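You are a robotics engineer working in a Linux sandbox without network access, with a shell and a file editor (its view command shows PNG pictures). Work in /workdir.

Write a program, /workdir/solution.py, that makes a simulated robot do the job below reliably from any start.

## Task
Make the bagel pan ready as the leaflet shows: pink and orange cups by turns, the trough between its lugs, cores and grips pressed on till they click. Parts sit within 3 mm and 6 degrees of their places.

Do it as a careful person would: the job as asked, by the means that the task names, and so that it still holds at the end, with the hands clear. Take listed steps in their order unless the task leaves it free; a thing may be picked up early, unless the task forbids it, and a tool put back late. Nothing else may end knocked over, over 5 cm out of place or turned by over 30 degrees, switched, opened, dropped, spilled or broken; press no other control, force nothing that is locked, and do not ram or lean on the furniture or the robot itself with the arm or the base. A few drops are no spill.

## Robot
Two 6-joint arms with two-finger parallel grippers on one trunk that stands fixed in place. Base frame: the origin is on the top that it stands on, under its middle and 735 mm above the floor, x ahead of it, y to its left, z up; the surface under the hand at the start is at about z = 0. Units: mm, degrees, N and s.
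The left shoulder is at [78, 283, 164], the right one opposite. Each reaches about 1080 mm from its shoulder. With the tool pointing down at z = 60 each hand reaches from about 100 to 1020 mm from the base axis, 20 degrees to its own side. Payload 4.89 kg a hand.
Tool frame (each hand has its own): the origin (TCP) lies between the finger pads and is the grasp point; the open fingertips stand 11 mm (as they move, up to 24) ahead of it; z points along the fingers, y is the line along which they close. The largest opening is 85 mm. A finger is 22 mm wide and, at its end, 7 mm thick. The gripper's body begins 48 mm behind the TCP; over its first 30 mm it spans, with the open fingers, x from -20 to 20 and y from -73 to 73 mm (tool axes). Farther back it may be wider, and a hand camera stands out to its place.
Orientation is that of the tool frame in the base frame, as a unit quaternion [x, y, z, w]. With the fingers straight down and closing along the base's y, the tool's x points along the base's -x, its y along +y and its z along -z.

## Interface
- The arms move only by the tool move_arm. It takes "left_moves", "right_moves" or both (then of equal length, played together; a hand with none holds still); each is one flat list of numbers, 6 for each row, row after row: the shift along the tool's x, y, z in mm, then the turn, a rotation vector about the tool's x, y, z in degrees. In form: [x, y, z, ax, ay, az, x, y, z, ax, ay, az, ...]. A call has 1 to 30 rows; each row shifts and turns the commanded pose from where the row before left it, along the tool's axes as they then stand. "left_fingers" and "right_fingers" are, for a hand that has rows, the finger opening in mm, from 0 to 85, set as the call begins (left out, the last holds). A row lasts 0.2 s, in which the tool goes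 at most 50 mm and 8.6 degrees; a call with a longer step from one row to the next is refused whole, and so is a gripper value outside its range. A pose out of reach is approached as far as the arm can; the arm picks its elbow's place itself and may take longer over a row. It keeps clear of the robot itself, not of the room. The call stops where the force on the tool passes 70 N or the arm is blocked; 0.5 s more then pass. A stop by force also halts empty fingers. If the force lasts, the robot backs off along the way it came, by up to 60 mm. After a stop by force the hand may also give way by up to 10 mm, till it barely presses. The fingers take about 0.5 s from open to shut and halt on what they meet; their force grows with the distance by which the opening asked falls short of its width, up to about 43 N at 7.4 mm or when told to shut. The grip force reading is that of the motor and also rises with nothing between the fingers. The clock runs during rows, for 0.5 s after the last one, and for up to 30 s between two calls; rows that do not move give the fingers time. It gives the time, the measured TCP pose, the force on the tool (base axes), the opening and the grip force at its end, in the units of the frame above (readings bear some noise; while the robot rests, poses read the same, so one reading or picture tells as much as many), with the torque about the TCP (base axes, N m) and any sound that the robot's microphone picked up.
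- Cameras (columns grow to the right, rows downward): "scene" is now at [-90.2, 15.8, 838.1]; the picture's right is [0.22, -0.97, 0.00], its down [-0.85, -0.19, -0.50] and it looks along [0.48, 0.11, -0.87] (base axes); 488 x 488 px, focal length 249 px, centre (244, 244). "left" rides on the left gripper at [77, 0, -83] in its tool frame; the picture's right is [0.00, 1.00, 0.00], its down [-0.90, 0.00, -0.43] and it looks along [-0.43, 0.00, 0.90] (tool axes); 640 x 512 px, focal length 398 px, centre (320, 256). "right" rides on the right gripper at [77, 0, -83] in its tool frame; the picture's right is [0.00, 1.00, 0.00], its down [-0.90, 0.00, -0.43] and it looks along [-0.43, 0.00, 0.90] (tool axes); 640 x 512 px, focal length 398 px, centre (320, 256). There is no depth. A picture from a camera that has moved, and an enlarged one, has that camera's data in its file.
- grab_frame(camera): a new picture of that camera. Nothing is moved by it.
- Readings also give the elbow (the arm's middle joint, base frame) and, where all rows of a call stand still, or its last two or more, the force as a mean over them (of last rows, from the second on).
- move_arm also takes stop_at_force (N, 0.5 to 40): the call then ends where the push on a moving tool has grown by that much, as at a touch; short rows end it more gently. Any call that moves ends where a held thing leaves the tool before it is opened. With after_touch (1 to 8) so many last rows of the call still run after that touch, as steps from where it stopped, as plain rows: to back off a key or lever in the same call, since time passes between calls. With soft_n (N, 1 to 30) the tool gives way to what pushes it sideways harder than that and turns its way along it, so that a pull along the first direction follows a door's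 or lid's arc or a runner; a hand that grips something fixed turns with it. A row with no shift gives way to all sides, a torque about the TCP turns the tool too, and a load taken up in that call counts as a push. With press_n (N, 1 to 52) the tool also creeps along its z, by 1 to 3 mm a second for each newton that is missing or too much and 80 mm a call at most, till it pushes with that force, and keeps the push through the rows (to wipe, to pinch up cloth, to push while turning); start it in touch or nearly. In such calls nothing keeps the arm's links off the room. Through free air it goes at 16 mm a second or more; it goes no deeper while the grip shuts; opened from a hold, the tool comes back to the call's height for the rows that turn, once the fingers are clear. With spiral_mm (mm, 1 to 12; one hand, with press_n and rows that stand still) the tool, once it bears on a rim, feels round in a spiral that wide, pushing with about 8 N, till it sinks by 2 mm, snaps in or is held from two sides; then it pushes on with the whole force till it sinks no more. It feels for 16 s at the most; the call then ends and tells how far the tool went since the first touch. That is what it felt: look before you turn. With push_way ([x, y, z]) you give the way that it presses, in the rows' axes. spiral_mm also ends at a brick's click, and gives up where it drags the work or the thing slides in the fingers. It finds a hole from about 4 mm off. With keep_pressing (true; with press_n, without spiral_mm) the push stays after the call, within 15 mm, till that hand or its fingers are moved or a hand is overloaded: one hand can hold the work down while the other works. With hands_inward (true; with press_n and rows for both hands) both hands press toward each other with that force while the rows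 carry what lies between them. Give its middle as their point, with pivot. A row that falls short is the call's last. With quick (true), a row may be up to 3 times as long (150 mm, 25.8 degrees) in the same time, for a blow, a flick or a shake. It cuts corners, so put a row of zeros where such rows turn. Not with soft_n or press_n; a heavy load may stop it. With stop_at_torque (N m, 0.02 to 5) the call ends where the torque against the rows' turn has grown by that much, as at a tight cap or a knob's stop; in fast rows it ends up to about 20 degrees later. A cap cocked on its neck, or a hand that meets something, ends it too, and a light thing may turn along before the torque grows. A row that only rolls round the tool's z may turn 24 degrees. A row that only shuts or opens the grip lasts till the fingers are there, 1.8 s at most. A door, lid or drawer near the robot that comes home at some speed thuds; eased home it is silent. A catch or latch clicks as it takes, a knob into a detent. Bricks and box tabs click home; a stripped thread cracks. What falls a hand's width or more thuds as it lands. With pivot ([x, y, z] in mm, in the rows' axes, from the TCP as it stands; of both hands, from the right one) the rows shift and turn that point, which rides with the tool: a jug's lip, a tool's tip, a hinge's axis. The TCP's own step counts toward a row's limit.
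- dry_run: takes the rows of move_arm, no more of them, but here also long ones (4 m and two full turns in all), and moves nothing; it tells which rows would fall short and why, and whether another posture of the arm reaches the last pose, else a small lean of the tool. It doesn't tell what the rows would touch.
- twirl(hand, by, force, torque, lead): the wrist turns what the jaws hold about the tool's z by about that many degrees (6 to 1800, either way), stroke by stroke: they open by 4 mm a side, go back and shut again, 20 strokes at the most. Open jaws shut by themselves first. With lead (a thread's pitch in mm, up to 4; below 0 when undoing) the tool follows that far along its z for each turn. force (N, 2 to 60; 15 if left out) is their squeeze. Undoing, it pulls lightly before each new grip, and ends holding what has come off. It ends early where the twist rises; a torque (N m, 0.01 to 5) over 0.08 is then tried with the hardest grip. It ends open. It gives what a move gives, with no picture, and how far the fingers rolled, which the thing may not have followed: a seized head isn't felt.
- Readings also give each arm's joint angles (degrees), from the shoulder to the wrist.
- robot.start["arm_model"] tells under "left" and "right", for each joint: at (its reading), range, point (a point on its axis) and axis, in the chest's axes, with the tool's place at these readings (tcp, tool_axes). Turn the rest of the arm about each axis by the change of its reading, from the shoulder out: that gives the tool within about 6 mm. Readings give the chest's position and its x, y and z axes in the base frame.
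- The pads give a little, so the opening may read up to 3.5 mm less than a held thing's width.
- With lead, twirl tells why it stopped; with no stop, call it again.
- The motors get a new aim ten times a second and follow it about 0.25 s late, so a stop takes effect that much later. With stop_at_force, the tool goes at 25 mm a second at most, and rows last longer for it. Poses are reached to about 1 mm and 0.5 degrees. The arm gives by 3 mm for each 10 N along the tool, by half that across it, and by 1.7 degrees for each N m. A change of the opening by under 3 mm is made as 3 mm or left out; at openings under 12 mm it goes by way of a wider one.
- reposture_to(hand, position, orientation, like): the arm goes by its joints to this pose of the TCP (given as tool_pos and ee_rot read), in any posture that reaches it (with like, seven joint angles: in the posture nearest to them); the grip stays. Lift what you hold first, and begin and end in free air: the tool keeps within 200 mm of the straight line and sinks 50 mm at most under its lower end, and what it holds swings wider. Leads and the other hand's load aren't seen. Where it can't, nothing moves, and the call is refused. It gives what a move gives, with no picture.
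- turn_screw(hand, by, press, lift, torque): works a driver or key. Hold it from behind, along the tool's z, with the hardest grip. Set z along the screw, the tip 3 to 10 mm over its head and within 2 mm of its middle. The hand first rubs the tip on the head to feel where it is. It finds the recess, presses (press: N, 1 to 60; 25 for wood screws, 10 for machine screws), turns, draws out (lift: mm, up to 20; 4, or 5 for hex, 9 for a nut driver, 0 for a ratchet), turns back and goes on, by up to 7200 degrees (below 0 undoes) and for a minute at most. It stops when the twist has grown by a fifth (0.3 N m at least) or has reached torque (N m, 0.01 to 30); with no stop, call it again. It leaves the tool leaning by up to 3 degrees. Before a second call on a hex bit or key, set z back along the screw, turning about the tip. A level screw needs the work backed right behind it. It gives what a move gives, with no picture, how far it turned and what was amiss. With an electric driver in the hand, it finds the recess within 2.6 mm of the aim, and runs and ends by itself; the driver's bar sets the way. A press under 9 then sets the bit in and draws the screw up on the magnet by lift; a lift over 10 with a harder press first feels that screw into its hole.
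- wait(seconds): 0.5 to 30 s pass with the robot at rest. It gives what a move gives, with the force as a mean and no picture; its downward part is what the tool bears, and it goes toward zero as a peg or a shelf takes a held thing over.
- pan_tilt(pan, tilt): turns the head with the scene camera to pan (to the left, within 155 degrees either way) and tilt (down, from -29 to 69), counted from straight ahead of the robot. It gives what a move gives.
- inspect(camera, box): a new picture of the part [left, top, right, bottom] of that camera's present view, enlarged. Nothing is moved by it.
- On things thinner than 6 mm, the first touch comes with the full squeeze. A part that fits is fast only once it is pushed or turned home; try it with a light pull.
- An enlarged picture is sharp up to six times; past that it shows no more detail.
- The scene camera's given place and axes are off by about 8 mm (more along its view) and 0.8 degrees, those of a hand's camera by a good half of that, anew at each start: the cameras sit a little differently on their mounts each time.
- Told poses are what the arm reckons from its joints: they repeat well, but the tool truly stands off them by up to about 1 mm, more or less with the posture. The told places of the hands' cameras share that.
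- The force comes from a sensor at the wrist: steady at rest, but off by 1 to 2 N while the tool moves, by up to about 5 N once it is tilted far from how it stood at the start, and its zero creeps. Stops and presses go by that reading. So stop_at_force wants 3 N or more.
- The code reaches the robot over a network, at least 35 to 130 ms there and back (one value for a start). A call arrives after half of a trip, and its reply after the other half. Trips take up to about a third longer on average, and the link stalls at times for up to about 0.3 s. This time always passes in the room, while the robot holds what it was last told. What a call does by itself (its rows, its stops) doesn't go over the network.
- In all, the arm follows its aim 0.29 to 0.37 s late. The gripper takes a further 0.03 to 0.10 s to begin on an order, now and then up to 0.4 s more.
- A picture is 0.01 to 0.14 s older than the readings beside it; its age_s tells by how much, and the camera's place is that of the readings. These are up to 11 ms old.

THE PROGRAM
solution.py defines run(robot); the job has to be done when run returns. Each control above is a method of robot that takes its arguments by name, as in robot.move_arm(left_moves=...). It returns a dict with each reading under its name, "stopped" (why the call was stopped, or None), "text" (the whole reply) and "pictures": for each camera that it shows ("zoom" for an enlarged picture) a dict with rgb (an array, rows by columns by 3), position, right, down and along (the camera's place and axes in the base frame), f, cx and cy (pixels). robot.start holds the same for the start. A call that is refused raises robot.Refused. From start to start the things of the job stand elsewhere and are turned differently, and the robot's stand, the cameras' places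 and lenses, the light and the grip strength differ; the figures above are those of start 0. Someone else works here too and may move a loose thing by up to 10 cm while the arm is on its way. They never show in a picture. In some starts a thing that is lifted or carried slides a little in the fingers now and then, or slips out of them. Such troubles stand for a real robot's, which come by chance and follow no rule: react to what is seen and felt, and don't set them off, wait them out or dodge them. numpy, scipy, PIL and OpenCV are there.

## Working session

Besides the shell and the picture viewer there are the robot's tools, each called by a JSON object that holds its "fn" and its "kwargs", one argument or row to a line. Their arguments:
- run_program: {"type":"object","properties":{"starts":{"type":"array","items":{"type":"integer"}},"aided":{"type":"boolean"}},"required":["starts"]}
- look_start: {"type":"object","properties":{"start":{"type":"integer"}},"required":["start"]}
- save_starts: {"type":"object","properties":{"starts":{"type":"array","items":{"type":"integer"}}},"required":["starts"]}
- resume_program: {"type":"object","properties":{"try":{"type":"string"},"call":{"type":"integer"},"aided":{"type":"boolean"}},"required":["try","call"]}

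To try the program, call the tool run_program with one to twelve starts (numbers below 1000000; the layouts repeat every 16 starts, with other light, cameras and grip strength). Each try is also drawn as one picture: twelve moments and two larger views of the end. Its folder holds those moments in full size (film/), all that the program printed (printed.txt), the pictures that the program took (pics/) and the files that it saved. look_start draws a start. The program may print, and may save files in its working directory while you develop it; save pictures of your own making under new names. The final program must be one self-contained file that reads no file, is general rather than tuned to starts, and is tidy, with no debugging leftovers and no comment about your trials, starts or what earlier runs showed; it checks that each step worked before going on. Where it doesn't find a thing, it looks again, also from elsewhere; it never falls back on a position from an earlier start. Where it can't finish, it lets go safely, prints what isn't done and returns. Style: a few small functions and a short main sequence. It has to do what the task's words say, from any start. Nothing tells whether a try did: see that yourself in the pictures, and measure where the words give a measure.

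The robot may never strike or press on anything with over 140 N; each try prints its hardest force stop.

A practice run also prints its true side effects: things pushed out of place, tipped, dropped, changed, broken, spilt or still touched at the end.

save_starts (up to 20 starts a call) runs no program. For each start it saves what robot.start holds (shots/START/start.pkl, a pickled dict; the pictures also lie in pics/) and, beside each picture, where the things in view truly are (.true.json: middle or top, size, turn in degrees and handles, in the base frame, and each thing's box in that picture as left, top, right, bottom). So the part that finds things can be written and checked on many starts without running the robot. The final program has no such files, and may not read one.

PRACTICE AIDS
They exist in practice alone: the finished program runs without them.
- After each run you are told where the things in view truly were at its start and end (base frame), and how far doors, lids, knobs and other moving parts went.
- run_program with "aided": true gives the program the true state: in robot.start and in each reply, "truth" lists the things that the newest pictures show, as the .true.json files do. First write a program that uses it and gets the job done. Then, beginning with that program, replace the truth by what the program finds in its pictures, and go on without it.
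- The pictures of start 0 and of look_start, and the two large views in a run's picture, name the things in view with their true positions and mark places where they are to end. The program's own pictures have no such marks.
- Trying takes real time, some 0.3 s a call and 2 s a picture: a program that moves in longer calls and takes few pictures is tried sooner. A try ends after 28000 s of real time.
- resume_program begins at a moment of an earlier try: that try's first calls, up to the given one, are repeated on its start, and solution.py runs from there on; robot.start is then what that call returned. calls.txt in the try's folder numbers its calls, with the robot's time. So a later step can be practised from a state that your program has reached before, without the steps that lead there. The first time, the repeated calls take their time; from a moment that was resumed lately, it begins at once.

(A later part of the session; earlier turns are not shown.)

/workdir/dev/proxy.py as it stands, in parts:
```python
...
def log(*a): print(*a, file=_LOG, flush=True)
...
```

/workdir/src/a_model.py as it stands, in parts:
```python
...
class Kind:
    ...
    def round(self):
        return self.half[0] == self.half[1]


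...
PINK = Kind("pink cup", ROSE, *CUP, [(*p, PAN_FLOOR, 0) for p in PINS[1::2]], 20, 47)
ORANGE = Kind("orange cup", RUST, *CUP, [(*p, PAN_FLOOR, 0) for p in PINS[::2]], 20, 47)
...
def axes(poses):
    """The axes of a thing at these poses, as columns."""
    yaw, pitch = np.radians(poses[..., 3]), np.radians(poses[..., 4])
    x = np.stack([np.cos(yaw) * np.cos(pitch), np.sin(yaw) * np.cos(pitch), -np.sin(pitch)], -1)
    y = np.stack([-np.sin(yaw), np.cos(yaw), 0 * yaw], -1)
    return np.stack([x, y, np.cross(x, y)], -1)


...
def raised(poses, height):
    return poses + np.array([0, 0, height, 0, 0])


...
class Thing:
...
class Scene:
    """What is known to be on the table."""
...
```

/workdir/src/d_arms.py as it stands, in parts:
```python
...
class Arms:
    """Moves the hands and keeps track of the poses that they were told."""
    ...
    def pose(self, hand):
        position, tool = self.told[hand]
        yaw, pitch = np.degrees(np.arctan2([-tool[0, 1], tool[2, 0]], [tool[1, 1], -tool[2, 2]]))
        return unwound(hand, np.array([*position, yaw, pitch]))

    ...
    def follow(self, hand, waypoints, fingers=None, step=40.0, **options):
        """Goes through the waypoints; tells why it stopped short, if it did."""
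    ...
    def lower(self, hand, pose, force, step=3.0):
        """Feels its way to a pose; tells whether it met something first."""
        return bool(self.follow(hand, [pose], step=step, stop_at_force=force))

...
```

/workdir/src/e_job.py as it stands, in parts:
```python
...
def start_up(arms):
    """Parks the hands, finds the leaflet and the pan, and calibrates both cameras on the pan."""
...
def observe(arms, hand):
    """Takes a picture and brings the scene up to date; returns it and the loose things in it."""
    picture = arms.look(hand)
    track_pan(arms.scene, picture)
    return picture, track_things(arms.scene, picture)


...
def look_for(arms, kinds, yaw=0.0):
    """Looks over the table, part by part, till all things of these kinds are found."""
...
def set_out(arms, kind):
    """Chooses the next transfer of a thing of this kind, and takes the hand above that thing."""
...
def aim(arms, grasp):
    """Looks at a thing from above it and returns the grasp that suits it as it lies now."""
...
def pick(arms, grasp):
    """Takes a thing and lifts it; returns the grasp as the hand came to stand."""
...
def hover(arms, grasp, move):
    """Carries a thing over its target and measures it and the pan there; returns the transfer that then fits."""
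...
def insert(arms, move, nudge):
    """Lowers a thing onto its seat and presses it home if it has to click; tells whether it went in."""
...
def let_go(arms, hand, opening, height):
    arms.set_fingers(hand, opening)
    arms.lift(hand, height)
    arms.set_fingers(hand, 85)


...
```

```bash
cd /workdir; for s in 0 1 6 7; do echo "#### $s"; grep -E "MOVE|insert|seated|TROUBLE|left the tool" runs/017_start$s/log.txt | sed -E 's/ +/ /g; s/\[ /[/g' | cut -c1-120 | head -42; done
```

```text
#### 0
MOVE trough right [405.52 -175.48 12. 10.04 0. ] [405.52 -175.48 33.63 100.04 0. ] -> [327.64 119.79 16. 0.63 0. ] [327.
insert trough (0, 0) [-0.14 0.16 -0.13 -0.03 0.12]
seated trough [1.67 0.01 0. -2.23 0. ] 0.01
MOVE pink cup left [425.68 326.38 12. 14.42 0. ] [425.68 326.38 30.11 0. 0. ] -> [388.29 121.14 16. 15. 0. ] [388.29 121
insert pink cup (0, 0) [1.07 -1.08 18.57 -0.05 -0.11]
insert pink cup (0, 0) [0.59 -0.5 18.97 -0.05 -0.11]
insert pink cup (1.4, 0) [-0.22 0.01 13.97 -0.05 0.23]
insert pink cup (-1.4, 0) [0.34 -0.28 19.07 -0.05 -0.12]
insert pink cup (0, 1.4) [-0.04 -0.3 21.07 -0.05 -0.11]
insert pink cup (0, -1.4) [0.57 0.4 2.47 -0.05 -0.12]
seated pink cup [0.49 -0.28 0. 0.76 0. ] 0.97
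MOVE pink cup left [384.01 471.52 12. 0.33 0. ] [384.01 471.52 30.11 -0. 0. ] -> [268.54 32.03 16. 0. 0. ] [268.54 32.03
insert pink cup (0, 0) [0.71 -0.35 17.03 -0.13 0.23]
insert pink cup (0, 0) [0.13 -0.08 17.43 0.22 -0.23]
insert pink cup (1.4, 0) [-0.75 -0.18 17.33 -0.13 0. ]
insert pink cup (-1.4, 0) [0.44 -0.37 18.03 -0.13 -0.11]
insert pink cup (0, 1.4) [0.28 -0.71 18.83 0.22 0.34]
insert pink cup (0, -1.4) [-0.01 0.76 17.53 -0.24 -0.11]
insert pink cup (2.6, 0) [0.14 -0.47 17.83 0.22 -0.23]
insert pink cup (-2.6, 0) [-0.03 0.26 21.53 -0.24 0.34]
TROUBLE the pink cup does not go onto its seat
MOVE pink cup left [205.39 333.04 12. 0.19 0. ] [209.79 331.86 28.89 -15. 30. ] -> [267.22 32.52 16. -15. 0. ] [271.16 3
insert pink cup (0, 0) [0.23 -0.41 16.26 -0.01 -0.1 ]
insert pink cup (0, 0) [0.52 0.08 15.06 -0.01 -0.1 ]
insert pink cup (1.4, 0) [-0.19 -0.14 12.36 -0.01 0.01]
insert pink cup (-1.4, 0) [0.83 -0.53 11.16 0.06 -0.4 ]
insert pink cup (0, 1.4) [-0.15 -0.01 -3.68 -0.01 0.12]
seated pink cup [0.47 -0.33 0. -0.16 0. ] 0.99
MOVE pink cup right [210.48 -6.17 12. 0.94 0. ] [210.48 -6.17 30.11 15. 0. ] -> [265.27 208.09 16. 15. 0. ] [265.27 208.
TROUBLE the pink cup is not where it was
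MOVE pink cup right [210.51 -6.15 12. 2.17 0. ] [213.53 -5.34 29.57 15. 20. ] -> [265.42 208.31 16. -30. 0. ] [268.4 207
TROUBLE the pink cup is not where it was
MOVE pink cup right [210.51 -6.13 12. 1.4 0. ] [210.51 -6.13 30.11 195. 0. ] -> [265.39 208.29 16. -165. 0. ] [265.39 20
TROUBLE the pink cup is not where it was
MOVE pink cup right [210.75 -5.95 12. 0.31 0. ] [207.74 -6.76 29.57 195. 20. ] -> [265.42 208.4 16. 135. 0. ] [268.11 20
TROUBLE the pink cup is not where it was
MOVE pink cup right [210.78 -5.96 12. 0.28 0. ] [209.41 -6.75 29.98 30. -10. ] -> [265.5 208.3 16. 0. 0. ] [264.12 207.5
TROUBLE the pink cup is not where it was
MOVE pink cup right [210.77 -6.19 12. -0.17 0. ] [212.14 -5.39 29.98 30. 10. ] -> [265.52 208.26 16. 165. 0. ] [263.99 2
TROUBLE the pink cup is not where it was
MOVE pink cup left [210.84 -6.38 12. -0.82 0. ] [210.84 -6.38 30.11 -165. 0. ] -> [265.57 207.87 16. 135. 0. ] [265.57 2
TROUBLE the pink cup is not where it was
#### 1
MOVE trough right [425.71 -294.81 12. 7.74 0. ] [425.71 -294.81 33.63 -82.26 0. ] -> [326.47 -30.69 16. 4.63 0. ] [326.4
insert trough (0, 0) [0.45 -0.15 0.15 -0.07 -0.06]
seated trough [0.87 0.63 0. -0.09 0. ] 0.48
MOVE pink cup left [444.29 180.62 12. 3.58 0. ] [444.29 180.62 30.11 0. 0. ] -> [386.41 -25.68 16. 0. 0. ] [386.41 -25.6
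insert pink cup (0, 0) [0. -0. 16.83 0.1 -0.12]
insert pink cup (0, 0) [0.23 0.18 2.03 0.1 0.12]
seated pink cup [0.38 -0.13 0. -0.15 0. ] 0.96
MOVE pink cup left [409.53 286.7 12. -2.53 0. ] [409.53 286.7 30.11 0. 0. ] -> [273.7 -122.83 16. 0. 0. ] [273.7 -122.83
insert pink cup (0, 0) [0.94 -0.13 18.78 0.16 -0.22]
insert pink cup (0, 0) [0.42 0.05 18.68 -0.3 -0.1 ]
insert pink cup (1.4, 0) [-0.1 -0.15 1.98 0.16 0.24]
seated pink cup [0.33 -0.08 0. 0.16 0. ] 0.97
MOVE pink cup left [219.95 184.09 12. -0.53 0. ] [221.54 184.09 29.98 0. 10. ] -> [259.29 52.71 16. -15. 0. ] [260.82 52
insert pink cup (0, 0) [1.09 0.55 1.77 0.17 0. ]
seated pink cup [0.47 0.35 0. 0.54 0. ] 0.98
MOVE orange cup left [550.95 299.75 12. -1.84 0. ] [550.95 299.75 30.11 0. 0. ] -> [393.46 -113.71 16. 30. 0. ] [393.46 
insert orange cup (0, 0) [0.3 -0.02 19.43 -0. -0.08]
insert orange cup (0, 0) [-0.13 -0.12 19.33 -0. 0.14]
insert orange cup (1.4, 0) [0.29 -0.5 16.23 -0. -0.03]
insert orange cup (-1.4, 0) [-0.1 -0. 19.23 -0. -0.14]
insert orange cup (0, 1.4) [0.63 -1.07 18.53 -0.11 0.3 ]
insert orange cup (0, -1.4) [0.07 -0.29 21.03 -0.11 -0.11]
insert orange cup (2.6, 0) [-0.21 -0.13 18.93 0.36 -0.03]
insert orange cup (-2.6, 0) [-0.04 0.44 22.13 -0.11 -0. ]
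TROUBLE the orange cup does not go onto its seat
MOVE orange cup left [351.47 175.8 12. -2.85 0. ] [351.47 175.8 30.11 15. 0. ] -> [392.63 -112.51 16. 15. 0. ] [392.63 -
insert orange cup (0, 0) [2.3 -0.12 30.35 0.23 -0.32]
insert orange cup (0, 0) [0.09 0.71 24.75 -0.1 -0.24]
TROUBLE the orange cup could not be brought to its place
MOVE orange cup left [222.31 305.39 12. -1.4 0. ] [225.33 304.59 29.57 -15. 20. ] -> [392.77 -112.76 16. 45. 0. ] [395.4
insert orange cup (0, 0) [0.49 0.04 25.67 0.14 -0.32]
insert orange cup (0, 0) [0.2 0.07 24.97 -0.09 0.37]
insert orange cup (1.4, 0) [-0.08 -0.05 25.27 -0.16 0.08]
insert orange cup (-1.4, 0) [0.13 0. 25.67 -0.02 -0.26]
insert orange cup (0, 1.4) [0.75 0.44 25.07 0.44 -0. ]
insert orange cup (0, -1.4) [0.31 0.04 25.77 -0.08 0.16]
insert orange cup (2.6, 0) [0.33 0.45 25.87 -0.08 0.16]
insert orange cup (-2.6, 0) [-0. -0.37 25.17 -0.07 0.05]
TROUBLE the orange cup does not go onto its seat
MOVE orange cup right [401.64 -143.69 16. -0.57 0. ] [401.64 -143.69 34.11 -15. 0. ] -> [393.13 -112.88 16. 45. 0. ] [39
TROUBLE the orange cup is not where it was
MOVE orange cup right [399.74 -143.48 16. 0.83 0. ] [399.74 -143.48 34.11 45. 0. ] -> [392.18 -112.94 16. -15. 0. ] [392
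#### 6
MOVE trough right [419.33 -151.39 12. 17.74 0. ] [419.33 -151.39 33.63 -72.26 0. ] -> [364.05 105.1 16. 9.77 0. ] [364.0
insert trough (0, 0) [-0.41 0.12 0.92 -0.17 0.05]
seated trough [-0.4 -0.19 0. -0.38 0. ] 0.23
MOVE pink cup left [479.86 322.09 12. 0.49 0. ] [479.86 322.09 30.11 -0. 0. ] -> [423.15 115.1 16. 0. 0. ] [423.15 115.1
insert pink cup (0, 0) [0.63 0.4 1.54 0.11 -0.03]
seated pink cup [0.2 0.3 0. 0.34 0. ] 0.97
MOVE pink cup left [392.83 426.83 12. -1.71 0. ] [392.83 426.83 30.11 0. 0. ] -> [320.32 7.59 16. -15. 0. ] [320.32 7.59
insert pink cup (0, 0) [0.29 0.05 18.72 0.05 -0. ]
insert pink cup (0, 0) [-0.19 0.11 18.62 0.05 -0. ]
insert pink cup (1.4, 0) [0.46 -0.42 18.62 0.05 0.11]
insert pink cup (-1.4, 0) [0.31 -0.37 20.12 0.05 -0. ]
insert pink cup (0, 1.4) [-0.59 -0.54 18.92 0.05 0.11]
insert pink cup (0, -1.4) [0.63 0.12 19.22 0.05 0.13]
insert pink cup (2.6, 0) [-0.14 -0.21 18.62 -0.07 -0. ]
insert pink cup (-2.6, 0) [0.41 0.23 21.62 -0.07 -0. ]
TROUBLE the pink cup does not go onto its seat
MOVE pink cup left [151.26 307.93 12. -0.9 0. ] [155.4 303.79 27.98 -45. 40. ] -> [319.46 7.64 16. 30. 0. ] [325.15 6.21
insert pink cup (0, 0) [1.77 1.01 30.1 -0. 0.16]
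insert pink cup (0, 0) [0.83 0.49 27.6 -0.13 -0.12]
insert pink cup (1.4, 0) [-0.61 0.2 28.1 0.31 0.06]
insert pink cup (-1.4, 0) [0.19 -0.83 28.3 -0.24 -0.38]
insert pink cup (0, 1.4) [0.28 0.23 27.5 0.32 0.17]
insert pink cup (0, -1.4) [0.16 0.63 27.8 -0.17 -0.11]
insert pink cup (2.6, 0) [-0.26 0.42 27.1 0.34 -0.01]
insert pink cup (-2.6, 0) [1.2 -0.39 27.7 -0.21 0.11]
TROUBLE the pink cup does not go onto its seat
TROUBLE no pink cup is where a hand can take it
TROUBLE no pink cup is where a hand can take it
TROUBLE no pink cup is where a hand can take it
TROUBLE no pink cup is where a hand can take it
TROUBLE no pink cup is where a hand can take it
TROUBLE no pink cup is where a hand can take it
#### 7
MOVE trough right [415.57 -205.14 12. 6.9 0. ] [415.57 -205.14 33.63 -83.1 0. ] -> [394.44 44.34 16. 2.67 0. ] [394.44 4
insert trough (0, 0) [0.09 -0.08 6.45 -0.16 -0.32]
insert trough (0, 0) [0.33 0.53 6.05 0.12 -0.08]
insert trough (1.4, 0) [0.01 -0.18 5.65 -0.32 -0.24]
insert trough (-1.4, 0) [0.38 0.13 0.35 0.33 0.57]
seated trough [0.05 -1.37 0. 0.39 0. ] 0.29
MOVE pink cup left [460.43 268.98 12. -4.03 0. ] [460.43 268.98 30.11 0. 0. ] -> [454.68 49.01 16. 0. 0. ] [454.68 49.01
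insert pink cup (0, 0) [0.25 -0.02 17.97 -0.18 0.29]
insert pink cup (0, 0) [0.44 0.64 2.07 0.28 -0.26]
seated pink cup [1.44 0.36 0. -1.69 0. ] 0.97
MOVE pink cup left [396.33 422.35 12. -1.67 0. ] [396.33 422.35 30.11 0. 0. ] -> [337.29 -46.21 16. 0. 0. ] [337.29 -46.
insert pink cup (0, 0) [0.1 0.04 17.43 -0.14 0.04]
insert pink cup (0, 0) [0.7 0.15 1.83 0.32 0.14]
seated pink cup [0.55 0.07 0. -0.92 0. ] 0.97
MOVE pink cup left [277.2 253.75 12. -0.22 0. ] [278.78 253.75 29.98 0. 10. ] -> [330.31 129.73 16. -15. 0. ] [331.84 12
insert pink cup (0, 0) [0.15 0.23 17.87 0.19 -0.03]
insert pink cup (0, 0) [0.95 0.14 1.27 -0.14 -0.05]
seated pink cup [0.1 0.23 0. 0.74 0. ] 0.99
MOVE orange cup left [486.7 404.28 12. 1.27 0. ] [486.7 404.28 30.11 0. 0. ] -> [458.18 -41.15 16. 30. 0. ] [458.18 -41.
insert orange cup (0, 0) [0.32 -0.03 18.46 0.23 0.29]
insert orange cup (0, 0) [0.68 -0.01 1.66 0.12 -0.24]
seated orange cup [1.29 0.37 0. -2.91 0. ] 0.97
MOVE orange cup left [365.33 273.41 12. 4.05 0. ] [365.33 273.41 30.11 0. 0. ] -> [449.81 135.62 16. -15. 0. ] [449.81 1
insert orange cup (0, 0) [0.46 0.68 19.28 -0.17 0.25]
insert orange cup (0, 0) [0.75 -0.17 3.48 0.17 -0.45]
seated orange cup [0.57 0.07 0. -2.19 0. ] 0.97
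MOVE orange cup left [176.28 314.76 12. 0.87 0. ] [179.5 311.54 28.89 -45. 30. ] -> [334.29 41.33 16. 15. 0. ] [338.2 38
insert orange cup (0, 0) [0.17 0.28 19.22 0.09 -0.04]
insert orange cup (0, 0) [0.49 0.13 18.92 0.09 -0.04]
insert orange cup (1.4, 0) [-0.14 0.3 14.52 -0.2 0.02]
insert orange cup (-1.4, 0) [0.53 -0.1 18.72 -0.25 -0.27]
insert orange cup (0, 1.4) [-0.6 -0.79 18.92 0.22 0.29]
insert orange cup (0, -1.4) [1.17 0.87 15.32 -0.25 -0.27]
insert orange cup (2.6, 0) [-0.06 0.18 21.42 0.29 0.1 ]
insert orange cup (-2.6, 0) [0.18 -0.02 21.62 0.02 0.03]
TROUBLE the orange cup does not go onto its seat
MOVE orange cup left [335. 40.77 16. -0.63 0. ] [335. 40.77 34.11 30. 0. ] -> [334.25 40.7 16. 0. 0. ] [334.25 40.7 34.1
insert orange cup (0, 0) [0.5 -0.14 18.3 -0.23 -0.08]
insert orange cup (0, 0) [0.25 -0.3 18.5 -0.11 0. ]
insert orange cup (1.4, 0) [0.71 0.92 1.7 -0. 0. ]
seated orange cup [1.18 0.75 0. -0.76 0. ] 0.97
MOVE core right [213.89 -38.92 17. 2.81 0. ] [213.89 -38.92 40.14 0. 0. ] -> [458.11 -41.15 25.3 0. 0. ] [458.11 -41.15 
```

```bash
cd /workdir && cat > dev/x_cup.py <<'EOF'

def run(robot):
    scene = Scene()
    arms = Arms(robot, scene)
    start_up(arms)
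    look_for(arms, [PINK, ORANGE])
    for kind, squeeze in ((PINK, 55), (PINK, 52), (ORANGE, 48)):
        kind.squeeze = squeeze
        log('=== squeeze', squeeze)
        try:
            move = set_out(arms, kind)
            grasp = pick(arms, aim(arms, move.grasp)); hand = grasp.hand
            for nudge in [(0, 0), (1.2, 0), (-1.2, 0), (0, 1.2), (0, -1.2), (2.4, 0), (-2.4, 0), (0, 2.4), (0, -2.4), (0, 0)]:
                move = hover(arms, grasp, move)
                release = move.release + np.append(axes(move.release * [1, 1, 1, 1, 0]) @ [*nudge, 0], [0, 0])
                arms.follow(hand, [raised(release, 26)], step=10.0)
                out = []
                for force in (3, 5, 7):
                    arms.lower(hand, raised(release, -4), force, 1.5)
                    out.append((arms.pose(hand) - move.release)[:3])
                    if out[-1][2] < 5: break
                log('TRY', nudge, *out)
                arms.follow(hand, [raised(arms.pose(hand), move.hover[2] - arms.pose(hand)[2])], step=10.0)
            insert(arms, move, (0, 0))
            let_go(arms, hand, 70, 84)
            scene.things.append(Thing(kind, move.target, move.seat))
            observe(arms, hand)
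        except Trouble as e:
            log('TROUBLE', e); let_go(arms, 'left', 72, 90)
EOF
cat src/a_model.py src/b_plan.py src/c_vision.py src/d_arms.py src/e_job.py dev/x_cup.py dev/proxy.py > solution.py
cat > dev/noise.py <<'EOF'
import re,glob,numpy as np
A=[]
for f in glob.glob('runs/017_*/log.txt'):
    L=[l for l in open(f) if ' dry ' not in l]
    for i,l in enumerate(L):
        if l.startswith('insert'):
            d=np.array(re.findall(r'\[(.*?)\]',l)[0].split(),float)
            pos=lambda l:np.array(re.findall(r'\[(.*?)\]',l)[0].split(','),float)
            rel=pos(L[i-1])-d[:3]
            A.append([*(pos(L[i-2])-rel)[:2],*d[:3]])
A=np.array(A)
for name,m in (('early',A[:,4]>15),('late',A[:,4]<5)):
    B=A[m]; print(name,len(B),B.mean(0).round(2),B.std(0).round(2),np.corrcoef(B[:,0],B[:,2])[0,1].round(2),np.corrcoef(B[:,1],B[:,3])[0,1].round(2))
EOF
python3 dev/noise.py
```

```text
early 80 [-0.06  0.08  0.3  -0.06 20.89] [0.52 0.39 0.48 0.44 3.95] 0.74 0.46
late 17 [-0.17  0.06  0.43  0.22  1.25] [0.26 0.32 0.4  0.29 1.5 ] 0.31 0.62
```

{"fn": "run_program", "kwargs": {
  "starts": [0,1],
  "aided": true
}}

```text
start 0: the program ran to its end; ended at 449 s after 293 calls; force stops 0; side effects: none; picture: runs/018_start0/film.png
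truly, at the start (base frame, mm): bagel pan middle [328.0, 120.0, 20.0], turned -89.0 degrees; pink ring cup middle [205.0, 333.0, 12.0], turned -88.0 degrees; orange ring cup middle [292.0, 346.0, 12.0], turned 108.0 degrees; pink ring cup middle [383.0, 471.0, 12.0], turned -90.0 degrees; orange ring cup middle [302.0, 466.0, 12.0], turned 92.0 degrees; pink ring cup middle [424.0, 325.0, 12.0], turned -93.0 degrees; orange ring cup middle [558.0, 445.0, 12.0], turned -92.0 degrees; steam trough middle [406.0, -175.0, 12.0], turned -80.0 degrees; centre core middle [304.0, -105.0, 17.0], turned -119.0 degrees; centre core middle [212.0, -107.0, 10.0], turned 176.0 degrees; centre core middle [183.0, -250.0, 17.0], turned -112.0 degrees; centre core middle [469.0, 1.0, 17.0], turned -114.0 degrees; centre core middle [286.0, -179.0, 17.0], turned -68.0 degrees; centre core middle [345.0, -126.0, 17.0], turned -87.0 degrees; handle grip middle [565.0, -137.0, 13.0], turned -69.0 degrees; handle grip middle [575.0, -196.0, 13.0], turned -99.0 degrees
truly, at the end (base frame, mm): bagel pan middle [326.0, 122.0, 20.0], turned -90.0 degrees; pink ring cup middle [205.0, 333.0, 12.0], turned -88.0 degrees; orange ring cup middle [292.0, 346.0, 12.0], turned 108.0 degrees; pink ring cup middle [267.0, 33.0, 16.0], turned -94.0 degrees; orange ring cup middle [302.0, 466.0, 12.0], turned 92.0 degrees; pink ring cup middle [387.0, 122.0, 16.0], turned -105.0 degrees; orange ring cup middle [387.0, 34.0, 16.0], turned -122.0 degrees; steam trough middle [406.0, -175.0, 12.0], turned -80.0 degrees; centre core middle [304.0, -105.0, 17.0], turned -119.0 degrees; centre core middle [212.0, -107.0, 10.0], turned 176.0 degrees; centre core middle [183.0, -250.0, 17.0], turned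 -112.0 degrees; centre core middle [469.0, 1.0, 17.0], turned -114.0 degrees; centre core middle [286.0, -179.0, 17.0], turned -68.0 degrees; centre core middle [345.0, -126.0, 17.0], turned -87.0 degrees; handle grip middle [565.0, -137.0, 13.0], turned -69.0 degrees; handle grip middle [575.0, -196.0, 13.0], turned -99.0 degrees

start 1: the program ran to its end; ended at 451 s after 297 calls; force stops 0; side effects: none; picture: runs/018_start1/film.png
truly, at the start (base frame, mm): bagel pan middle [327.0, -31.0, 20.0], turned -85.0 degrees; pink ring cup middle [221.0, 185.0, 12.0], turned -72.0 degrees; orange ring cup middle [351.0, 175.0, 12.0], turned -87.0 degrees; pink ring cup middle [410.0, 286.0, 12.0], turned 9.0 degrees; orange ring cup middle [223.0, 305.0, 12.0], turned -104.0 degrees; pink ring cup middle [443.0, 179.0, 12.0], turned -79.0 degrees; orange ring cup middle [550.0, 300.0, 12.0], turned -171.0 degrees; steam trough middle [426.0, -295.0, 12.0], turned -82.0 degrees; centre core middle [215.0, -313.0, 10.0], turned -34.0 degrees; centre core middle [265.0, -380.0, 10.0], turned -5.0 degrees; centre core middle [324.0, -316.0, 17.0], turned -103.0 degrees; handle grip middle [500.0, -290.0, 13.0], turned -84.0 degrees; handle grip middle [534.0, -353.0, 9.0], turned 58.0 degrees; leaflet middle [624.0, -39.0, 133.0], turned -95.0 degrees
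truly, at the end (base frame, mm): bagel pan middle [326.0, -30.0, 20.0], turned -86.0 degrees; pink ring cup middle [221.0, 185.0, 12.0], turned -72.0 degrees; orange ring cup middle [351.0, 175.0, 12.0], turned -87.0 degrees; pink ring cup middle [409.0, 287.0, 12.0], turned 10.0 degrees; orange ring cup middle [223.0, 305.0, 12.0], turned -104.0 degrees; pink ring cup middle [386.0, -25.0, 16.0], turned -82.0 degrees; orange ring cup middle [393.0, -114.0, 16.0], turned -141.0 degrees; steam trough middle [426.0, -295.0, 12.0], turned -82.0 degrees; centre core middle [275.0, -325.0, 17.0], turned -91.0 degrees; centre core middle [272.0, -243.0, 17.0], turned -110.0 degrees; centre core middle [265.0, -380.0, 10.0], turned -5.0 degrees; centre core middle [324.0, -316.0, 17.0], turned -103.0 degrees; handle grip middle [500.0, -290.0, 13.0], turned -84.0 degrees; handle grip middle [534.0, -353.0, 9.0], turned 58.0 degrees; leaflet middle [624.0, -39.0, 133.0], turned -95.0 degrees
```

```bash
cd /workdir && for s in 0 1; do grep -E "===|TRY|TROUBLE|left the tool|insert" runs/018_start$s/log.txt | sed -E 's/ +/ /g; s/\[ /[/g' | cut -c1-150; done;  grep -v " dry " runs/018_start0/log.txt | sed -n '/=== squeeze 55/,$p' | head -40 | cut -c1-190
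```

```text
=== squeeze 55
TRY (0, 0) [-0.27 -0.52 13.4 ] [0.13 -0.82 -1.4 ]
59 t82.6 left n7 {} [387.3, 121.9, 56.5] F [0.3, -1.1, -0.1] w 55.9 2.5 stopped in row 4 (left hand): the held thing left the tool; the commanded pose
TRY (1.2, 0) [1.41 -0.31 -0.1 ]
TRY (-1.2, 0) [-0.81 -0.33 -1.5 ]
TRY (0, 1.2) [0.03 0.93 16.6 ] [0.33 0.73 -2.5 ]
TRY (0, -1.2) [0.6 -0.93 13. ] [-0.33 -1.21 -3.82]
TRY (2.4, 0) [2.2 -0.15 -3.67]
TRY (-2.4, 0) [-2.9 0.14 15.9 ] [-2.8 0.34 14.7 ] [-2.49 0.02 -3.49]
TRY (0, 2.4) [0.08 2.39 -3.52]
TRY (0, -2.4) [0.13 -2.31 -3.73]
TRY (0, 0) [0.06 -0.06 -4.09]
insert pink cup (0, 0) [0.15 0.03 -3.82 0.06 -0.06]
=== squeeze 52
TRY (0, 0) [0.52 -0.38 17.75] [0.82 -0.48 0.45]
TRY (1.2, 0) [0.85 -0.18 0.65]
TRY (-1.2, 0) [-0.3 -0.16 1.75]
TRY (0, 1.2) [0.13 0.58 17.45] [-0.27 0.48 13.75] [0.33 0.88 -1.55]
159 t246.5 left n7 {} [267.4, 34.9, 36.4] F [0.4, -2.2, -1.1] w 53.3 2.9 stopped in row 1 (left hand): the held thing left the tool; the commanded pos
TRY (0, -1.2) [-0.02 -0.6 18.15] [0.48 -0.8 17.15] [-0.62 -0.6 13.85]
TRY (2.4, 0) [2.27 -0.08 14.15] [2.77 0.22 12.85] [2.54 0.07 -3.72]
TRY (-2.4, 0) [-2.31 0.15 15.35] [-2.11 -0.05 14.85] [-2.61 0.15 3.45]
TRY (0, 2.4) [0.21 1.69 0.95]
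TRY (0, -2.4) [-0.11 -2.02 2.35]
TRY (0, 0) [0.07 -0.08 -0.05]
insert pink cup (0, 0) [0.27 -0.38 0.35 -0.14 -0.08]
=== squeeze 48
TRY (0, 0) [0.1 -0. 18.74] [0.8 -0.4 1.84]
TRY (1.2, 0) [0.89 -0.89 2.04]
TRY (-1.2, 0) [-0.92 0.86 19.14] [0.08 0.46 -0.36]
TRY (0, 1.2) [0.34 0.52 -0.16]
TRY (0, -1.2) [0.09 -0.59 15.44] [0.29 -1.49 -0.16]
TRY (2.4, 0) [1.95 -1.24 17.04] [1.75 -1.04 16.64] [1.75 -1.14 16.14]
TRY (-2.4, 0) [-1.46 0.83 18.64] [-0.86 0.33 18.04] [-1.06 0.53 18.24]
TRY (0, 2.4) [0.81 1.93 18.24] [0.81 1.63 17.94] [0.71 1.43 17.84]
TRY (0, -2.4) [-0.42 -1.02 16.54] [-0.32 -1.22 16.54] [-0.42 -1.52 16.14]
TRY (0, 0) [-0.11 -0.45 -0.66]
insert orange cup (0, 0) [0.69 -0.25 -0.56 0.03 0.26]
=== squeeze 55
TRY (0, 0) [0.31 -0.04 18.15] [0.81 -0.04 0.95]
TRY (1.2, 0) [1.15 0.03 0.25]
TRY (-1.2, 0) [-0.67 0.03 18.95] [0.23 0.13 -0.65]
TRY (0, 1.2) [-0.14 1.13 15.75] [0.86 0.53 -1.35]
TRY (0, -1.2) [0.69 -0.94 16.15] [0.19 -0.34 12.35] [0.79 -1.54 0.05]
TRY (2.4, 0) [2.77 -0.09 13.65] [2.57 -0.79 10.45] [2.47 0.11 11.85]
TRY (-2.4, 0) [-2.37 -0.2 13.35] [-2.37 -0.3 11.65] [-2.47 -0.2 11.25]
TRY (0, 2.4) [0.6 1.97 13.25] [0.4 1.77 11.65] [0.5 2.67 11.75]
TRY (0, -2.4) [-0.14 -2.37 13.55] [0.26 -1.97 11.75] [0.26 -2.07 9.45]
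TRY (0, 0) [-0.53 -0.34 12.25] [-0.53 -0.04 11.35] [-0.73 -0.34 11.75]
insert pink cup (0, 0) [0.67 0.66 12.85 0.35 0.1 ]
=== squeeze 52
139 t198.3 left n3 {'left_fingers': 52.0} [410.6, 285.6, 30.6] F [-1.4, 0.2, 3.3] w 54.4 10.6 stopped in row 3 (left hand): the held thing left the to
140 t199.9 left n3 {'left_fingers': 52.0} [410.6, 285.6, 31.0] F [-1.0, -0.1, 2.5] w 52.4 5.4 stopped in row 3 (left hand): the held thing left the to
TRY (0, 0) [-0.06 0.03 -3.91]
TRY (1.2, 0) [1.13 -0.39 -3.76]
TRY (-1.2, 0) [-0.91 0.39 -3.94]
TRY (0, 1.2) [0.39 1. -3.73]
TRY (0, -1.2) [-0.48 -1.07 -3.58]
TRY (2.4, 0) [2.37 -0.92 -3.73]
TRY (-2.4, 0) [-2.29 0.56 -3.7 ]
TRY (0, 2.4) [0.93 2.13 -3.79]
TRY (0, -2.4) [-0.76 -2.34 -3.52]
TRY (0, 0) [-0.05 0.13 -3.73]
insert pink cup (0, 0) [0.1 0.01 -3.58 0.02 -0.01]
=== squeeze 48
TRY (0, 0) [0.12 0.25 18.54] [0.42 0.35 2.04]
TRY (1.2, 0) [0.43 0.56 3.04]
TRY (-1.2, 0) [-0.14 0.11 18.74] [-1.04 -0.49 3.54]
TRY (0, 1.2) [-0.62 0.31 18.54] [-0.72 0.11 10.74] [-0.22 0.81 2.84]
TRY (0, -1.2) [0.21 -0.31 20.44] [0.21 -0.31 19.64] [0.01 -0.61 18.64]
TRY (2.4, 0) [1.77 1.12 21.04] [1.37 1.22 2.94]
TRY (-2.4, 0) [-1.37 -1.48 20.34] [-1.37 -1.48 20.34] [-1.47 -1.28 20.34]
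TRY (0, 2.4) [-0.88 1.53 19.14] [-0.68 1.43 18.24] [-1.08 1.53 1.24]
TRY (0, -2.4) [0.73 -2.09 19.44] [0.63 -1.99 19.24] [0.73 -1.79 19.04]
TRY (0, 0) [0.22 -0.44 16.24] [0.22 -0.24 0.94]
insert orange cup (0, 0) [0.72 0.06 0.24 -0.08 -0.26]
=== squeeze 55
46 t63.0 left n8 {'left_fingers': 74.0} [426.7, 326.5, 84.1] F [0.1, -0.7, 0.1] w 74.4 0.1
47 look left [426.27 326.35  84.11   0.03   0.  ] pink ring cup [424.0, 325.0, 12.0] yaw -93.0 tilt 0 rel [ 2.7  -1.35 72.1 ]
48 t64.4 left n2 {} [424.7, 325.1, 84.0] F [0.3, -0.7, -0.2] w 74.4 0.1
49 t67.5 left n12 {'stop_at_force': 7} [424.7, 324.9, 30.4] F [-0.2, -0.2, 0.1] w 74.4 0.0
50 t69.3 left n3 {'left_fingers': 55.0} [424.7, 324.9, 31.3] F [0.2, -0.2, 3.0] w 56.4 3.1
51 look left [424.57 324.75  30.2    0.03  -0.03] pink ring cup [424.0, 325.0, 12.0] yaw -93.0 tilt 0 rel [ 0.74  0.1  19.3 ]
REF pink cup [424.51 324.68  12.     2.17   0.  ] [424.57 324.75  30.2    0.03  -0.03]
52 t71.3 left n5 {} [423.9, 324.8, 84.4] F [0.2, -0.2, 0.2] w 56.4 3.0
54 t73.5 left n7 {} [387.6, 120.8, 83.9] F [-0.2, -0.3, -0.2] w 56.4 2.1
55 look left [387.64 120.57  84.05  -2.17  -0.03] pink ring cup [387.0, 121.0, 65.0] yaw -96.0 tilt 0 rel [ 0.64  0.14 18.9 ]
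HOVER pink cup [-0.79 -0.63  0.48  0.01 -4.27] 0.5 (array([327.41, 121.09,   0.  ,   0.64,   0.  ]), np.float64(0.11678832116788321), np.float64(0.8604371296060576)) [327.51 120.35   0.     
56 t75.4 left n4 {} [387.2, 121.4, 60.0] F [-0.1, -0.8, 0.0] w 56.4 2.0
57 t78.1 left n21 {'stop_at_force': 3} [387.2, 121.3, 47.6] F [-0.3, -1.0, 0.0] w 55.1 0.7 stopped in row 11 (left hand): the force on the tool changed by as much as was asked; the commanded
58 t81.5 left n13 {'stop_at_force': 5} [387.6, 121.0, 32.8] F [-0.5, -2.9, 3.6] w 55.6 2.7
TRY (0, 0) [-0.27 -0.52 13.4 ] [ 0.13 -0.82 -1.4 ]
59 t82.6 left n7 {} [387.3, 121.9, 56.5] F [0.3, -1.1, -0.1] w 55.9 2.5 stopped in row 4 (left hand): the held thing left the tool; the commanded pose is now the measured one
61 t83.8 left n2 {} [387.0, 122.0, 84.3] F [0.2, -0.8, -0.3] w 55.9 3.1
62 look left [387.33 121.87  84.23  -2.12  -0.06] pink ring cup [387.0, 122.0, 66.0] yaw -97.0 tilt 3 rel [ 0.04 -0.   18.3 ]
HOVER pink cup [-1.99 -0.59 -0.04 -0.02 -3.48] 0.53 (array([327.23, 120.84,   0.  ,   0.67,   0.  ]), np.float64(0.11951219512195121), np.float64(0.8280663105093282)) [327.41 121.09   0.    
63 t85.7 left n4 {} [388.7, 121.0, 59.9] F [0.6, -0.4, 0.5] w 55.9 3.3
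64 t90.1 left n21 {'stop_at_force': 3} [388.7, 121.3, 34.1] F [-0.6, -0.3, 0.9] w 55.9 2.6 stopped in row 19 (left hand): the force on the tool changed by as much as was asked; the commanded
TRY (1.2, 0) [ 1.41 -0.31 -0.1 ]
65 t92.2 left n7 {} [388.3, 121.4, 84.6] F [-0.5, -0.3, -0.4] w 55.9 3.0
67 t93.5 left n2 {} [387.6, 121.0, 84.5] F [0.4, -0.1, -0.2] w 55.9 2.5
68 look left [387.38 121.43  84.29  -2.15  -0.06] pink ring cup [387.0, 121.0, 67.0] yaw -97.0 tilt 1 rel [ 0.63 -0.02 17.5 ]
HOVER pink cup [-2.31 -0.66  0.03 -0.03 -4.94] 0.54 (array([327.36, 120.66,   0.  ,   0.68,   0.  ]), np.float64(0.11951219512195121), np.float64(0.8442397658470719)) [327.23 120.84   0.    
69 t95.3 left n4 {} [386.1, 121.8, 60.6] F [-0.1, -0.2, 0.6] w 55.9 2.8
70 t100.4 left n22 {'stop_at_force': 3} [386.6, 121.1, 32.7] F [-0.1, -0.2, 0.5] w 55.9 2.7 stopped in row 22 (left hand): the force on the tool changed by as much as was asked; the commande
TRY (-1.2, 0) [-0.81 -0.33 -1.5 ]
71 t102.6 left n7 {} [386.5, 121.3, 84.6] F [0.2, -0.1, -0.6] w 55.9 2.9
73 t103.8 left n2 {} [387.5, 121.6, 84.4] F [0.0, -0.3, -0.7] w 55.9 2.0
74 look left [387.44 121.48  84.26  -2.12  -0.06] pink ring cup [388.0, 122.0, 68.0] yaw -98.0 tilt 1 rel [-0.45  0.42 16.4 ]
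HOVER pink cup [-2.74 -0.62 -0.06 -0.   -3.41] 0.61 (array([327.32, 120.88,   0.  ,   0.69,   0.  ]), np.float64(0.11951219512195121), np.float64(0.8504880919622424)) [327.36 120.66   0.    
75 t105.6 left n4 {} [387.1, 122.7, 60.6] F [-0.8, -0.2, 0.9] w 55.9 2.2
76 t108.2 left n22 {'stop_at_force': 3} [387.4, 122.6, 50.8] F [0.0, -1.3, -0.2] w 55.6 1.9 stopped in row 10 (left hand): the force on the tool changed by as much as was asked; the commande
77 t111.9 left n15 {'stop_at_force': 5} [387.7, 122.4, 31.7] F [-0.1, -1.3, 0.3] w 55.6 1.5 stopped in row 15 (left hand): the force on the tool changed by as much as was asked; the commande
TRY (0, 1.2) [ 0.03  0.93 16.6 ] [ 0.33  0.73 -2.5 ]
78 t114.2 left n7 {} [387.8, 122.6, 85.1] F [0.1, -0.8, -0.2] w 55.9 2.3
80 t115.3 left n2 {} [387.9, 122.5, 85.1] F [0.2, -0.9, -0.3] w 55.9 2.6
```

```bash
cd /workdir && cat > dev/slips.py <<'EOF'
import re,glob,sys,numpy as np
np.set_printoptions(suppress=True,precision=1,linewidth=200)
for f in sorted(sum((glob.glob(f'runs/{r}_*/log.txt') for r in sys.argv[1:]),[])):
    L=[l for l in open(f) if ' dry ' not in l]; ref=None; out=[]
    for i,l in enumerate(L):
        if l.startswith(('REF','HOVER')) and 'rel' in L[i-1]:
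            rel=np.array(re.findall(r'rel \[(.*?)\]',L[i-1])[0].split(),float); tilt=re.findall(r'tilt (\S+)',L[i-1])[0]; n=L[i-1].split()[0]
            if l.startswith('REF'): ref=rel,n,tilt
            elif ref:
                d=rel-ref[0]
                out.append(l.split()[1][0]+('' if abs(d).max()<1.6 and tilt in('0','1',ref[2]) else f'[{ref[1]}->{n} {d} tilt {ref[2]}->{tilt}]')); ref=None
    print(f.split('/')[1],' '.join(out))
EOF
python3 dev/slips.py 017; grep -v " dry " runs/017_start7/log.txt | sed -n '/MOVE core/,$p' | sed -E 's/ +/ /g; s/\[ /[/g'| cut -c1-170 | head -75
```

```text
017_start0 t p p p[183->187 [-1.3  0.4 -1.1] tilt 0->10]
017_start1 t p p p o o[207->211 [ 3.3 -0.4 -1. ] tilt 0->16] o[274->278 [ 0.4  0.5 -0.2] tilt 0->2] o
017_start6 t p p p
017_start7 t p p p o o o o c c c c c c
MOVE core right [213.89 -38.92 17. 2.81 0. ] [213.89 -38.92 40.14 0. 0. ] -> [458.11 -41.15 25.3 0. 0. ] [458.11 -41.15 48.44 -2.81 0. ] (60, -88, 8.3, 0) 15
318 look right [213.77 -38.91 94.25 0. 0.03] centre core [214.0, -39.0, 17.0] yaw -55.0 tilt 0 rel [-0.65 0.05 77.5 ]
319 t420.3 right n2 {} [213.8, -39.0, 94.6] F [-0.6, -0.4, 1.0] w 30.3 0.1
320 t423.4 right n12 {'stop_at_force': 7} [214.1, -39.0, 40.1] F [-0.7, -0.2, 0.9] w 30.3 0.1
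321 t425.0 right n3 {'right_fingers': 0.0} [214.0, -39.0, 40.3] F [-0.9, -0.1, 1.8] w 16.7 27.3
322 t426.3 right n3 {'right_fingers': 0.0} [214.0, -39.0, 40.3] F [-1.0, -0.3, 1.7] w 16.7 27.4
323 look right [213.87 -38.76 40.13 0. 0.03] centre core [214.0, -39.0, 17.0] yaw -55.0 tilt 2 rel [-0.05 0. 23.3 ]
REF core [213.77 -38.66 17. 2.81 0. ] [213.87 -38.76 40.13 0. 0.03]
324 t428.4 right n5 {} [213.9, -39.0, 94.4] F [-0.5, -0.1, 0.1] w 16.7 27.6
326 t430.9 right n8 {} [458.9, -41.3, 94.6] F [-1.2, 0.0, 0.3] w 16.7 28.1
327 look right [458.35 -41.19 94.28 -2.79 0.04] centre core [458.0, -42.0, 71.0] yaw -58.0 tilt 1 rel [0.82 -0.79 23.6 ]
HOVER core [1.21 1.11 0.11 0.01 -0.12] 0.2 (array([393.54, 44.47, 0. , 2.76, 0. ]), np.float64(0.13784461152882205), np.float64(0.7036072904606488)) [393.69 43.88 0. 2.74
328 t432.8 right n4 {} [457.8, -40.9, 70.8] F [-0.5, -0.5, 0.9] w 16.7 28.1
329 t437.0 right n19 {'stop_at_force': 8} [458.3, -40.2, 50.3] F [-0.4, -0.2, 2.2] w 18.4 27.7 stopped in row 18 (right hand): the force on the tool changed by as much as
insert core (0, 0) [0.51 0.45 1.87 0.18 -0.26]
330 t439.5 right n9 {'stop_at_force': 22} [458.3, -40.4, 49.2] F [-0.1, -0.7, 2.1] w 18.4 27.2 heard: snap stopped in row 9 (right hand): the force on the tool changed by
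331 t441.0 right n3 {'right_fingers': 26.0} [458.3, -40.4, 49.1] F [-0.9, 0.1, 1.3] w 26.5 0.0
332 t442.6 right n4 {} [458.4, -40.6, 94.1] F [-0.7, 0.1, 0.0] w 26.5 0.1
333 t444.4 right n3 {'right_fingers': 85.0} [458.4, -40.6, 94.0] F [-0.5, 0.3, 0.0] w 85.3 0.0
334 look right [458.33 -40.46 94.12 -2.75 -0.34] centre core [458.0, -41.0, 26.0] yaw -58.0 tilt 0 rel [0.79 -0.43 68. ]
seated core [1.51 -0.19 0. -0.7 0. ] 0.96
336 t447.2 right n7 {'right_fingers': 30.0} [264.8, -146.1, 94.3] F [-0.2, 0.2, 0.6] w 29.6 0.1
MOVE core right [264.42 -146.54 17. 4.98 0. ] [264.42 -146.54 40.14 0. 0. ] -> [453.31 47. 25.3 0. 0. ] [453.31 47. 48.44 -4.98 0. ] (60, 0, 8.3, 0) 16
337 look right [264.53 -146.41 94.19 -0. 0. ] centre core [265.0, -148.0, 17.0] yaw -72.0 tilt 0 rel [-0.2 -1.59 77.31]
338 t448.9 right n2 {} [265.3, -147.3, 94.4] F [-0.3, 0.0, 0.4] w 29.6 0.1
339 t452.1 right n12 {'stop_at_force': 7} [265.4, -147.4, 41.0] F [-0.6, -0.2, 0.7] w 29.6 0.0
340 t453.6 right n3 {'right_fingers': 0.0} [265.4, -147.4, 41.0] F [-0.6, -0.1, 1.0] w 16.3 27.7
341 t455.0 right n3 {'right_fingers': 0.0} [265.4, -147.4, 41.0] F [-0.6, -0.1, 0.8] w 16.3 28.1
342 look right [265.35 -147.59 40.4 0. 0.03] centre core [265.0, -148.0, 17.0] yaw -72.0 tilt 0 rel [0.35 -0.5 24. ]
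REF core [265.33 -147.68 17. 4.98 0. ] [265.35 -147.59 40.4 0. 0.03]
343 t457.0 right n5 {} [265.6, -147.6, 94.6] F [-0.6, 0.1, -0.1] w 16.3 27.6
345 t459.4 right n8 {} [453.1, 47.1, 94.5] F [-1.1, -0.2, 0.5] w 16.3 27.5
346 look right [453.24 47.03 94.25 -4.97 0.1 ] centre core [453.0, 47.0, 70.0] yaw -77.0 tilt 0 rel [-0.06 -0.15 24.5 ]
HOVER core [1.48 0.66 0.11 -0. -0.16] 0.15 (array([394.06, 45.02, 0. , 2.73, 0. ]), np.float64(0.08093994778067885), np.float64(0.9004438464801562)) [393.91 44.39 0. 2.84
348 t461.6 right n5 {} [464.9, 44.6, 190.5] F [-0.3, -0.3, -0.8] w 16.3 27.3
349 look right [464.81 44.45 190.04 -0.01 24.99] centre core [455.0, 45.0, 169.0] yaw -74.0 tilt 25 rel [-0.1 0.31 23.67]
351 t463.8 right n5 {} [454.7, 47.8, 94.5] F [-0.3, 0.0, 0.6] w 16.3 27.9
352 look right [454.58 47.69 94.43 -5. -0.01] centre core [455.0, 47.0, 71.0] yaw -77.0 tilt 0 rel [-0.32 -0.77 23.5 ]
HOVER core [1.48 0.68 0.11 -0. -0.17] 0.13 (array([394.1 , 45.14, 0. , 2.77, 0. ]), np.float64(0.08010335917312661), np.float64(0.8599139240239208)) [394.57 44.71 0. 2.74
354 t465.9 right n5 {} [465.3, 44.9, 189.9] F [-0.6, -0.1, -0.7] w 16.3 27.6
355 look right [465.4 44.76 189.86 0.03 24.95] centre core [455.0, 45.0, 168.0] yaw -74.0 tilt 25 rel [0.15 0.06 24.2 ]
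357 t468.1 right n5 {} [454.7, 47.6, 94.5] F [-0.4, 0.1, 0.7] w 16.3 27.7
358 look right [454.64 47.78 94.43 -4.97 0.02] centre core [454.0, 47.0, 70.0] yaw -77.0 tilt 0 rel [0.65 -0.61 24.5 ]
HOVER core [1.46 0.68 0.11 -0. -0.16] 0.14 (array([394.16, 44.97, 0. , 2.74, 0. ]), np.float64(0.082687338501292), np.float64(0.8805398862129066)) [394.66 44.93 0. 2.72 0
360 t470.2 right n5 {} [465.0, 44.7, 189.9] F [-0.2, -0.1, -1.1] w 16.3 27.8
361 look right [465.37 44.86 189.86 0.01 25.05] centre core [455.0, 44.0, 168.0] yaw -74.0 tilt 25 rel [-0.27 -0.61 24.08]
363 t472.4 right n5 {} [455.3, 47.8, 94.8] F [-0.7, -0.1, 0.5] w 16.3 27.9
364 look right [454.88 47.81 94.52 -4.97 0.06] centre core [455.0, 47.0, 71.0] yaw -77.0 tilt 0 rel [0.18 -0.82 23.8 ]
HOVER core [1.36 0.7 0.11 0. -0.19] 0.13 (array([394.22, 44.76, 0. , 2.75, 0. ]), np.float64(0.08031088082901554), np.float64(0.885765372875065)) [394.74 44.85 0. 2.75 0.
366 t474.5 right n5 {} [465.7, 45.0, 189.7] F [-0.6, 0.2, -0.8] w 16.3 28.2
367 look right [465.64 44.89 189.8 -0.01 25.02] centre core [456.0, 45.0, 168.0] yaw -74.0 tilt 25 rel [-0.41 -0.05 23.77]
369 t476.7 right n5 {} [454.6, 47.7, 94.3] F [-0.6, -0.1, 0.5] w 16.3 27.4
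370 look right [454.59 47.82 94.37 -4.97 0.03] centre core [455.0, 47.0, 70.0] yaw -77.0 tilt 0 rel [-0.46 -0.71 24.3 ]
HOVER core [1.33 0.72 0.13 0. -0.22] 0.13 (array([393.99, 45.05, 0. , 2.72, 0. ]), np.float64(0.08010335917312661), np.float64(0.8629834630104359)) [394.62 44.93 0. 2.73 
372 t478.8 right n5 {} [465.3, 45.0, 190.0] F [-0.2, 0.2, -0.9] w 16.3 28.1
373 look right [465.43 44.95 189.89 -0.03 24.99] centre core [455.0, 44.0, 168.0] yaw -74.0 tilt 25 rel [0.05 -0.96 24.29]
TROUBLE the core could not be brought to its place
374 t481.1 right n3 {'right_fingers': 24.3} [465.4, 45.0, 190.0] F [-0.3, 0.0, -0.6] w 24.5 0.2 heard: thud
375 t482.3 right n2 {} [465.4, 45.0, 190.0] F [-0.4, 0.0, -1.0] w 24.5 0.0
376 t484.0 right n3 {'right_fingers': 85.0} [465.4, 45.0, 189.9] F [-0.1, -0.1, -0.7] w 84.7 0.0
377 look right [465.42 44.97 189.92 -0.08 24.98] centre core [450.0, 29.0, 31.0] yaw -89.0 tilt 53 rel [-53.16 -15.61 150.58]
379 t487.4 right n10 {'right_fingers': 30.0} [273.3, -199.0, 93.3] F [-0.5, 0.3, 0.8] w 29.9 0.1
MOVE core right [273.03 -199.08 17. -5.5 0. ] [273.03 -199.08 40.14 -0. 0. ] -> [454.74 47.82 25.3 0. 0. ] [454.74 47.82 48.44 5.5 0. ] (60, 0, 8.3, 0) 37
380 look right [273.11 -199.06 93.89 0.03 -0.03] centre core [273.0, -199.0, 17.0] yaw -66.0 tilt 0 rel [0.45 -0.3 76.3 ]
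381 t489.0 right n2 {} [273.5, -198.9, 93.4] F [-0.5, 0.3, 1.0] w 29.9 0.0
382 t492.2 right n12 {'stop_at_force': 7} [273.3, -199.5, 39.6] F [-0.6, -0.4, 0.8] w 29.9 0.1
383 t493.7 right n3 {'right_fingers': 0.0} [273.2, -199.5, 39.7] F [-0.7, -0.4, 1.3] w 16.7 27.9
384 t495.1 right n3 {'right_fingers': 0.0} [273.3, -199.5, 39.7] F [-0.8, -0.4, 1.3] w 16.7 28.0
385 look right [273.19 -199.49 39.98 0.03 -0. ] centre core [273.0, -200.0, 17.0] yaw -66.0 tilt 0 rel [0.3 -0.59 22.7 ]
REF core [273.14 -199.49 17. -5.5 0. ] [273.19 -199.49 39.98 0.03 -0. ]
386 t497.1 right n5 {} [272.9, -199.4, 94.0] F [-0.6, 0.0, 0.1] w 16.7 27.6
388 t499.8 right n9 {} [454.5, 47.9, 93.1] F [-0.6, -0.7, 0.5] w 16.7 27.9
389 look right [454.67 47.84 93.83 5.53 0. ] centre core [454.0, 47.0, 70.0] yaw -60.0 tilt 0 rel [0.58 -0.75 23.1 ]
HOVER core [1.1 0.79 0.12 0.01 -0.14] 0.26 (array([392.92, 45.25, 0. , 2.46, 0. ]), np.float64(0.07948717948717948), np.float64(0.7439011501753797)) [394.23 43.87 0. 2.73
391 t501.9 right n5 {} [465.5, 44.1, 189.8] F [-0.3, 0.2, -0.7] w 16.3 27.7
```

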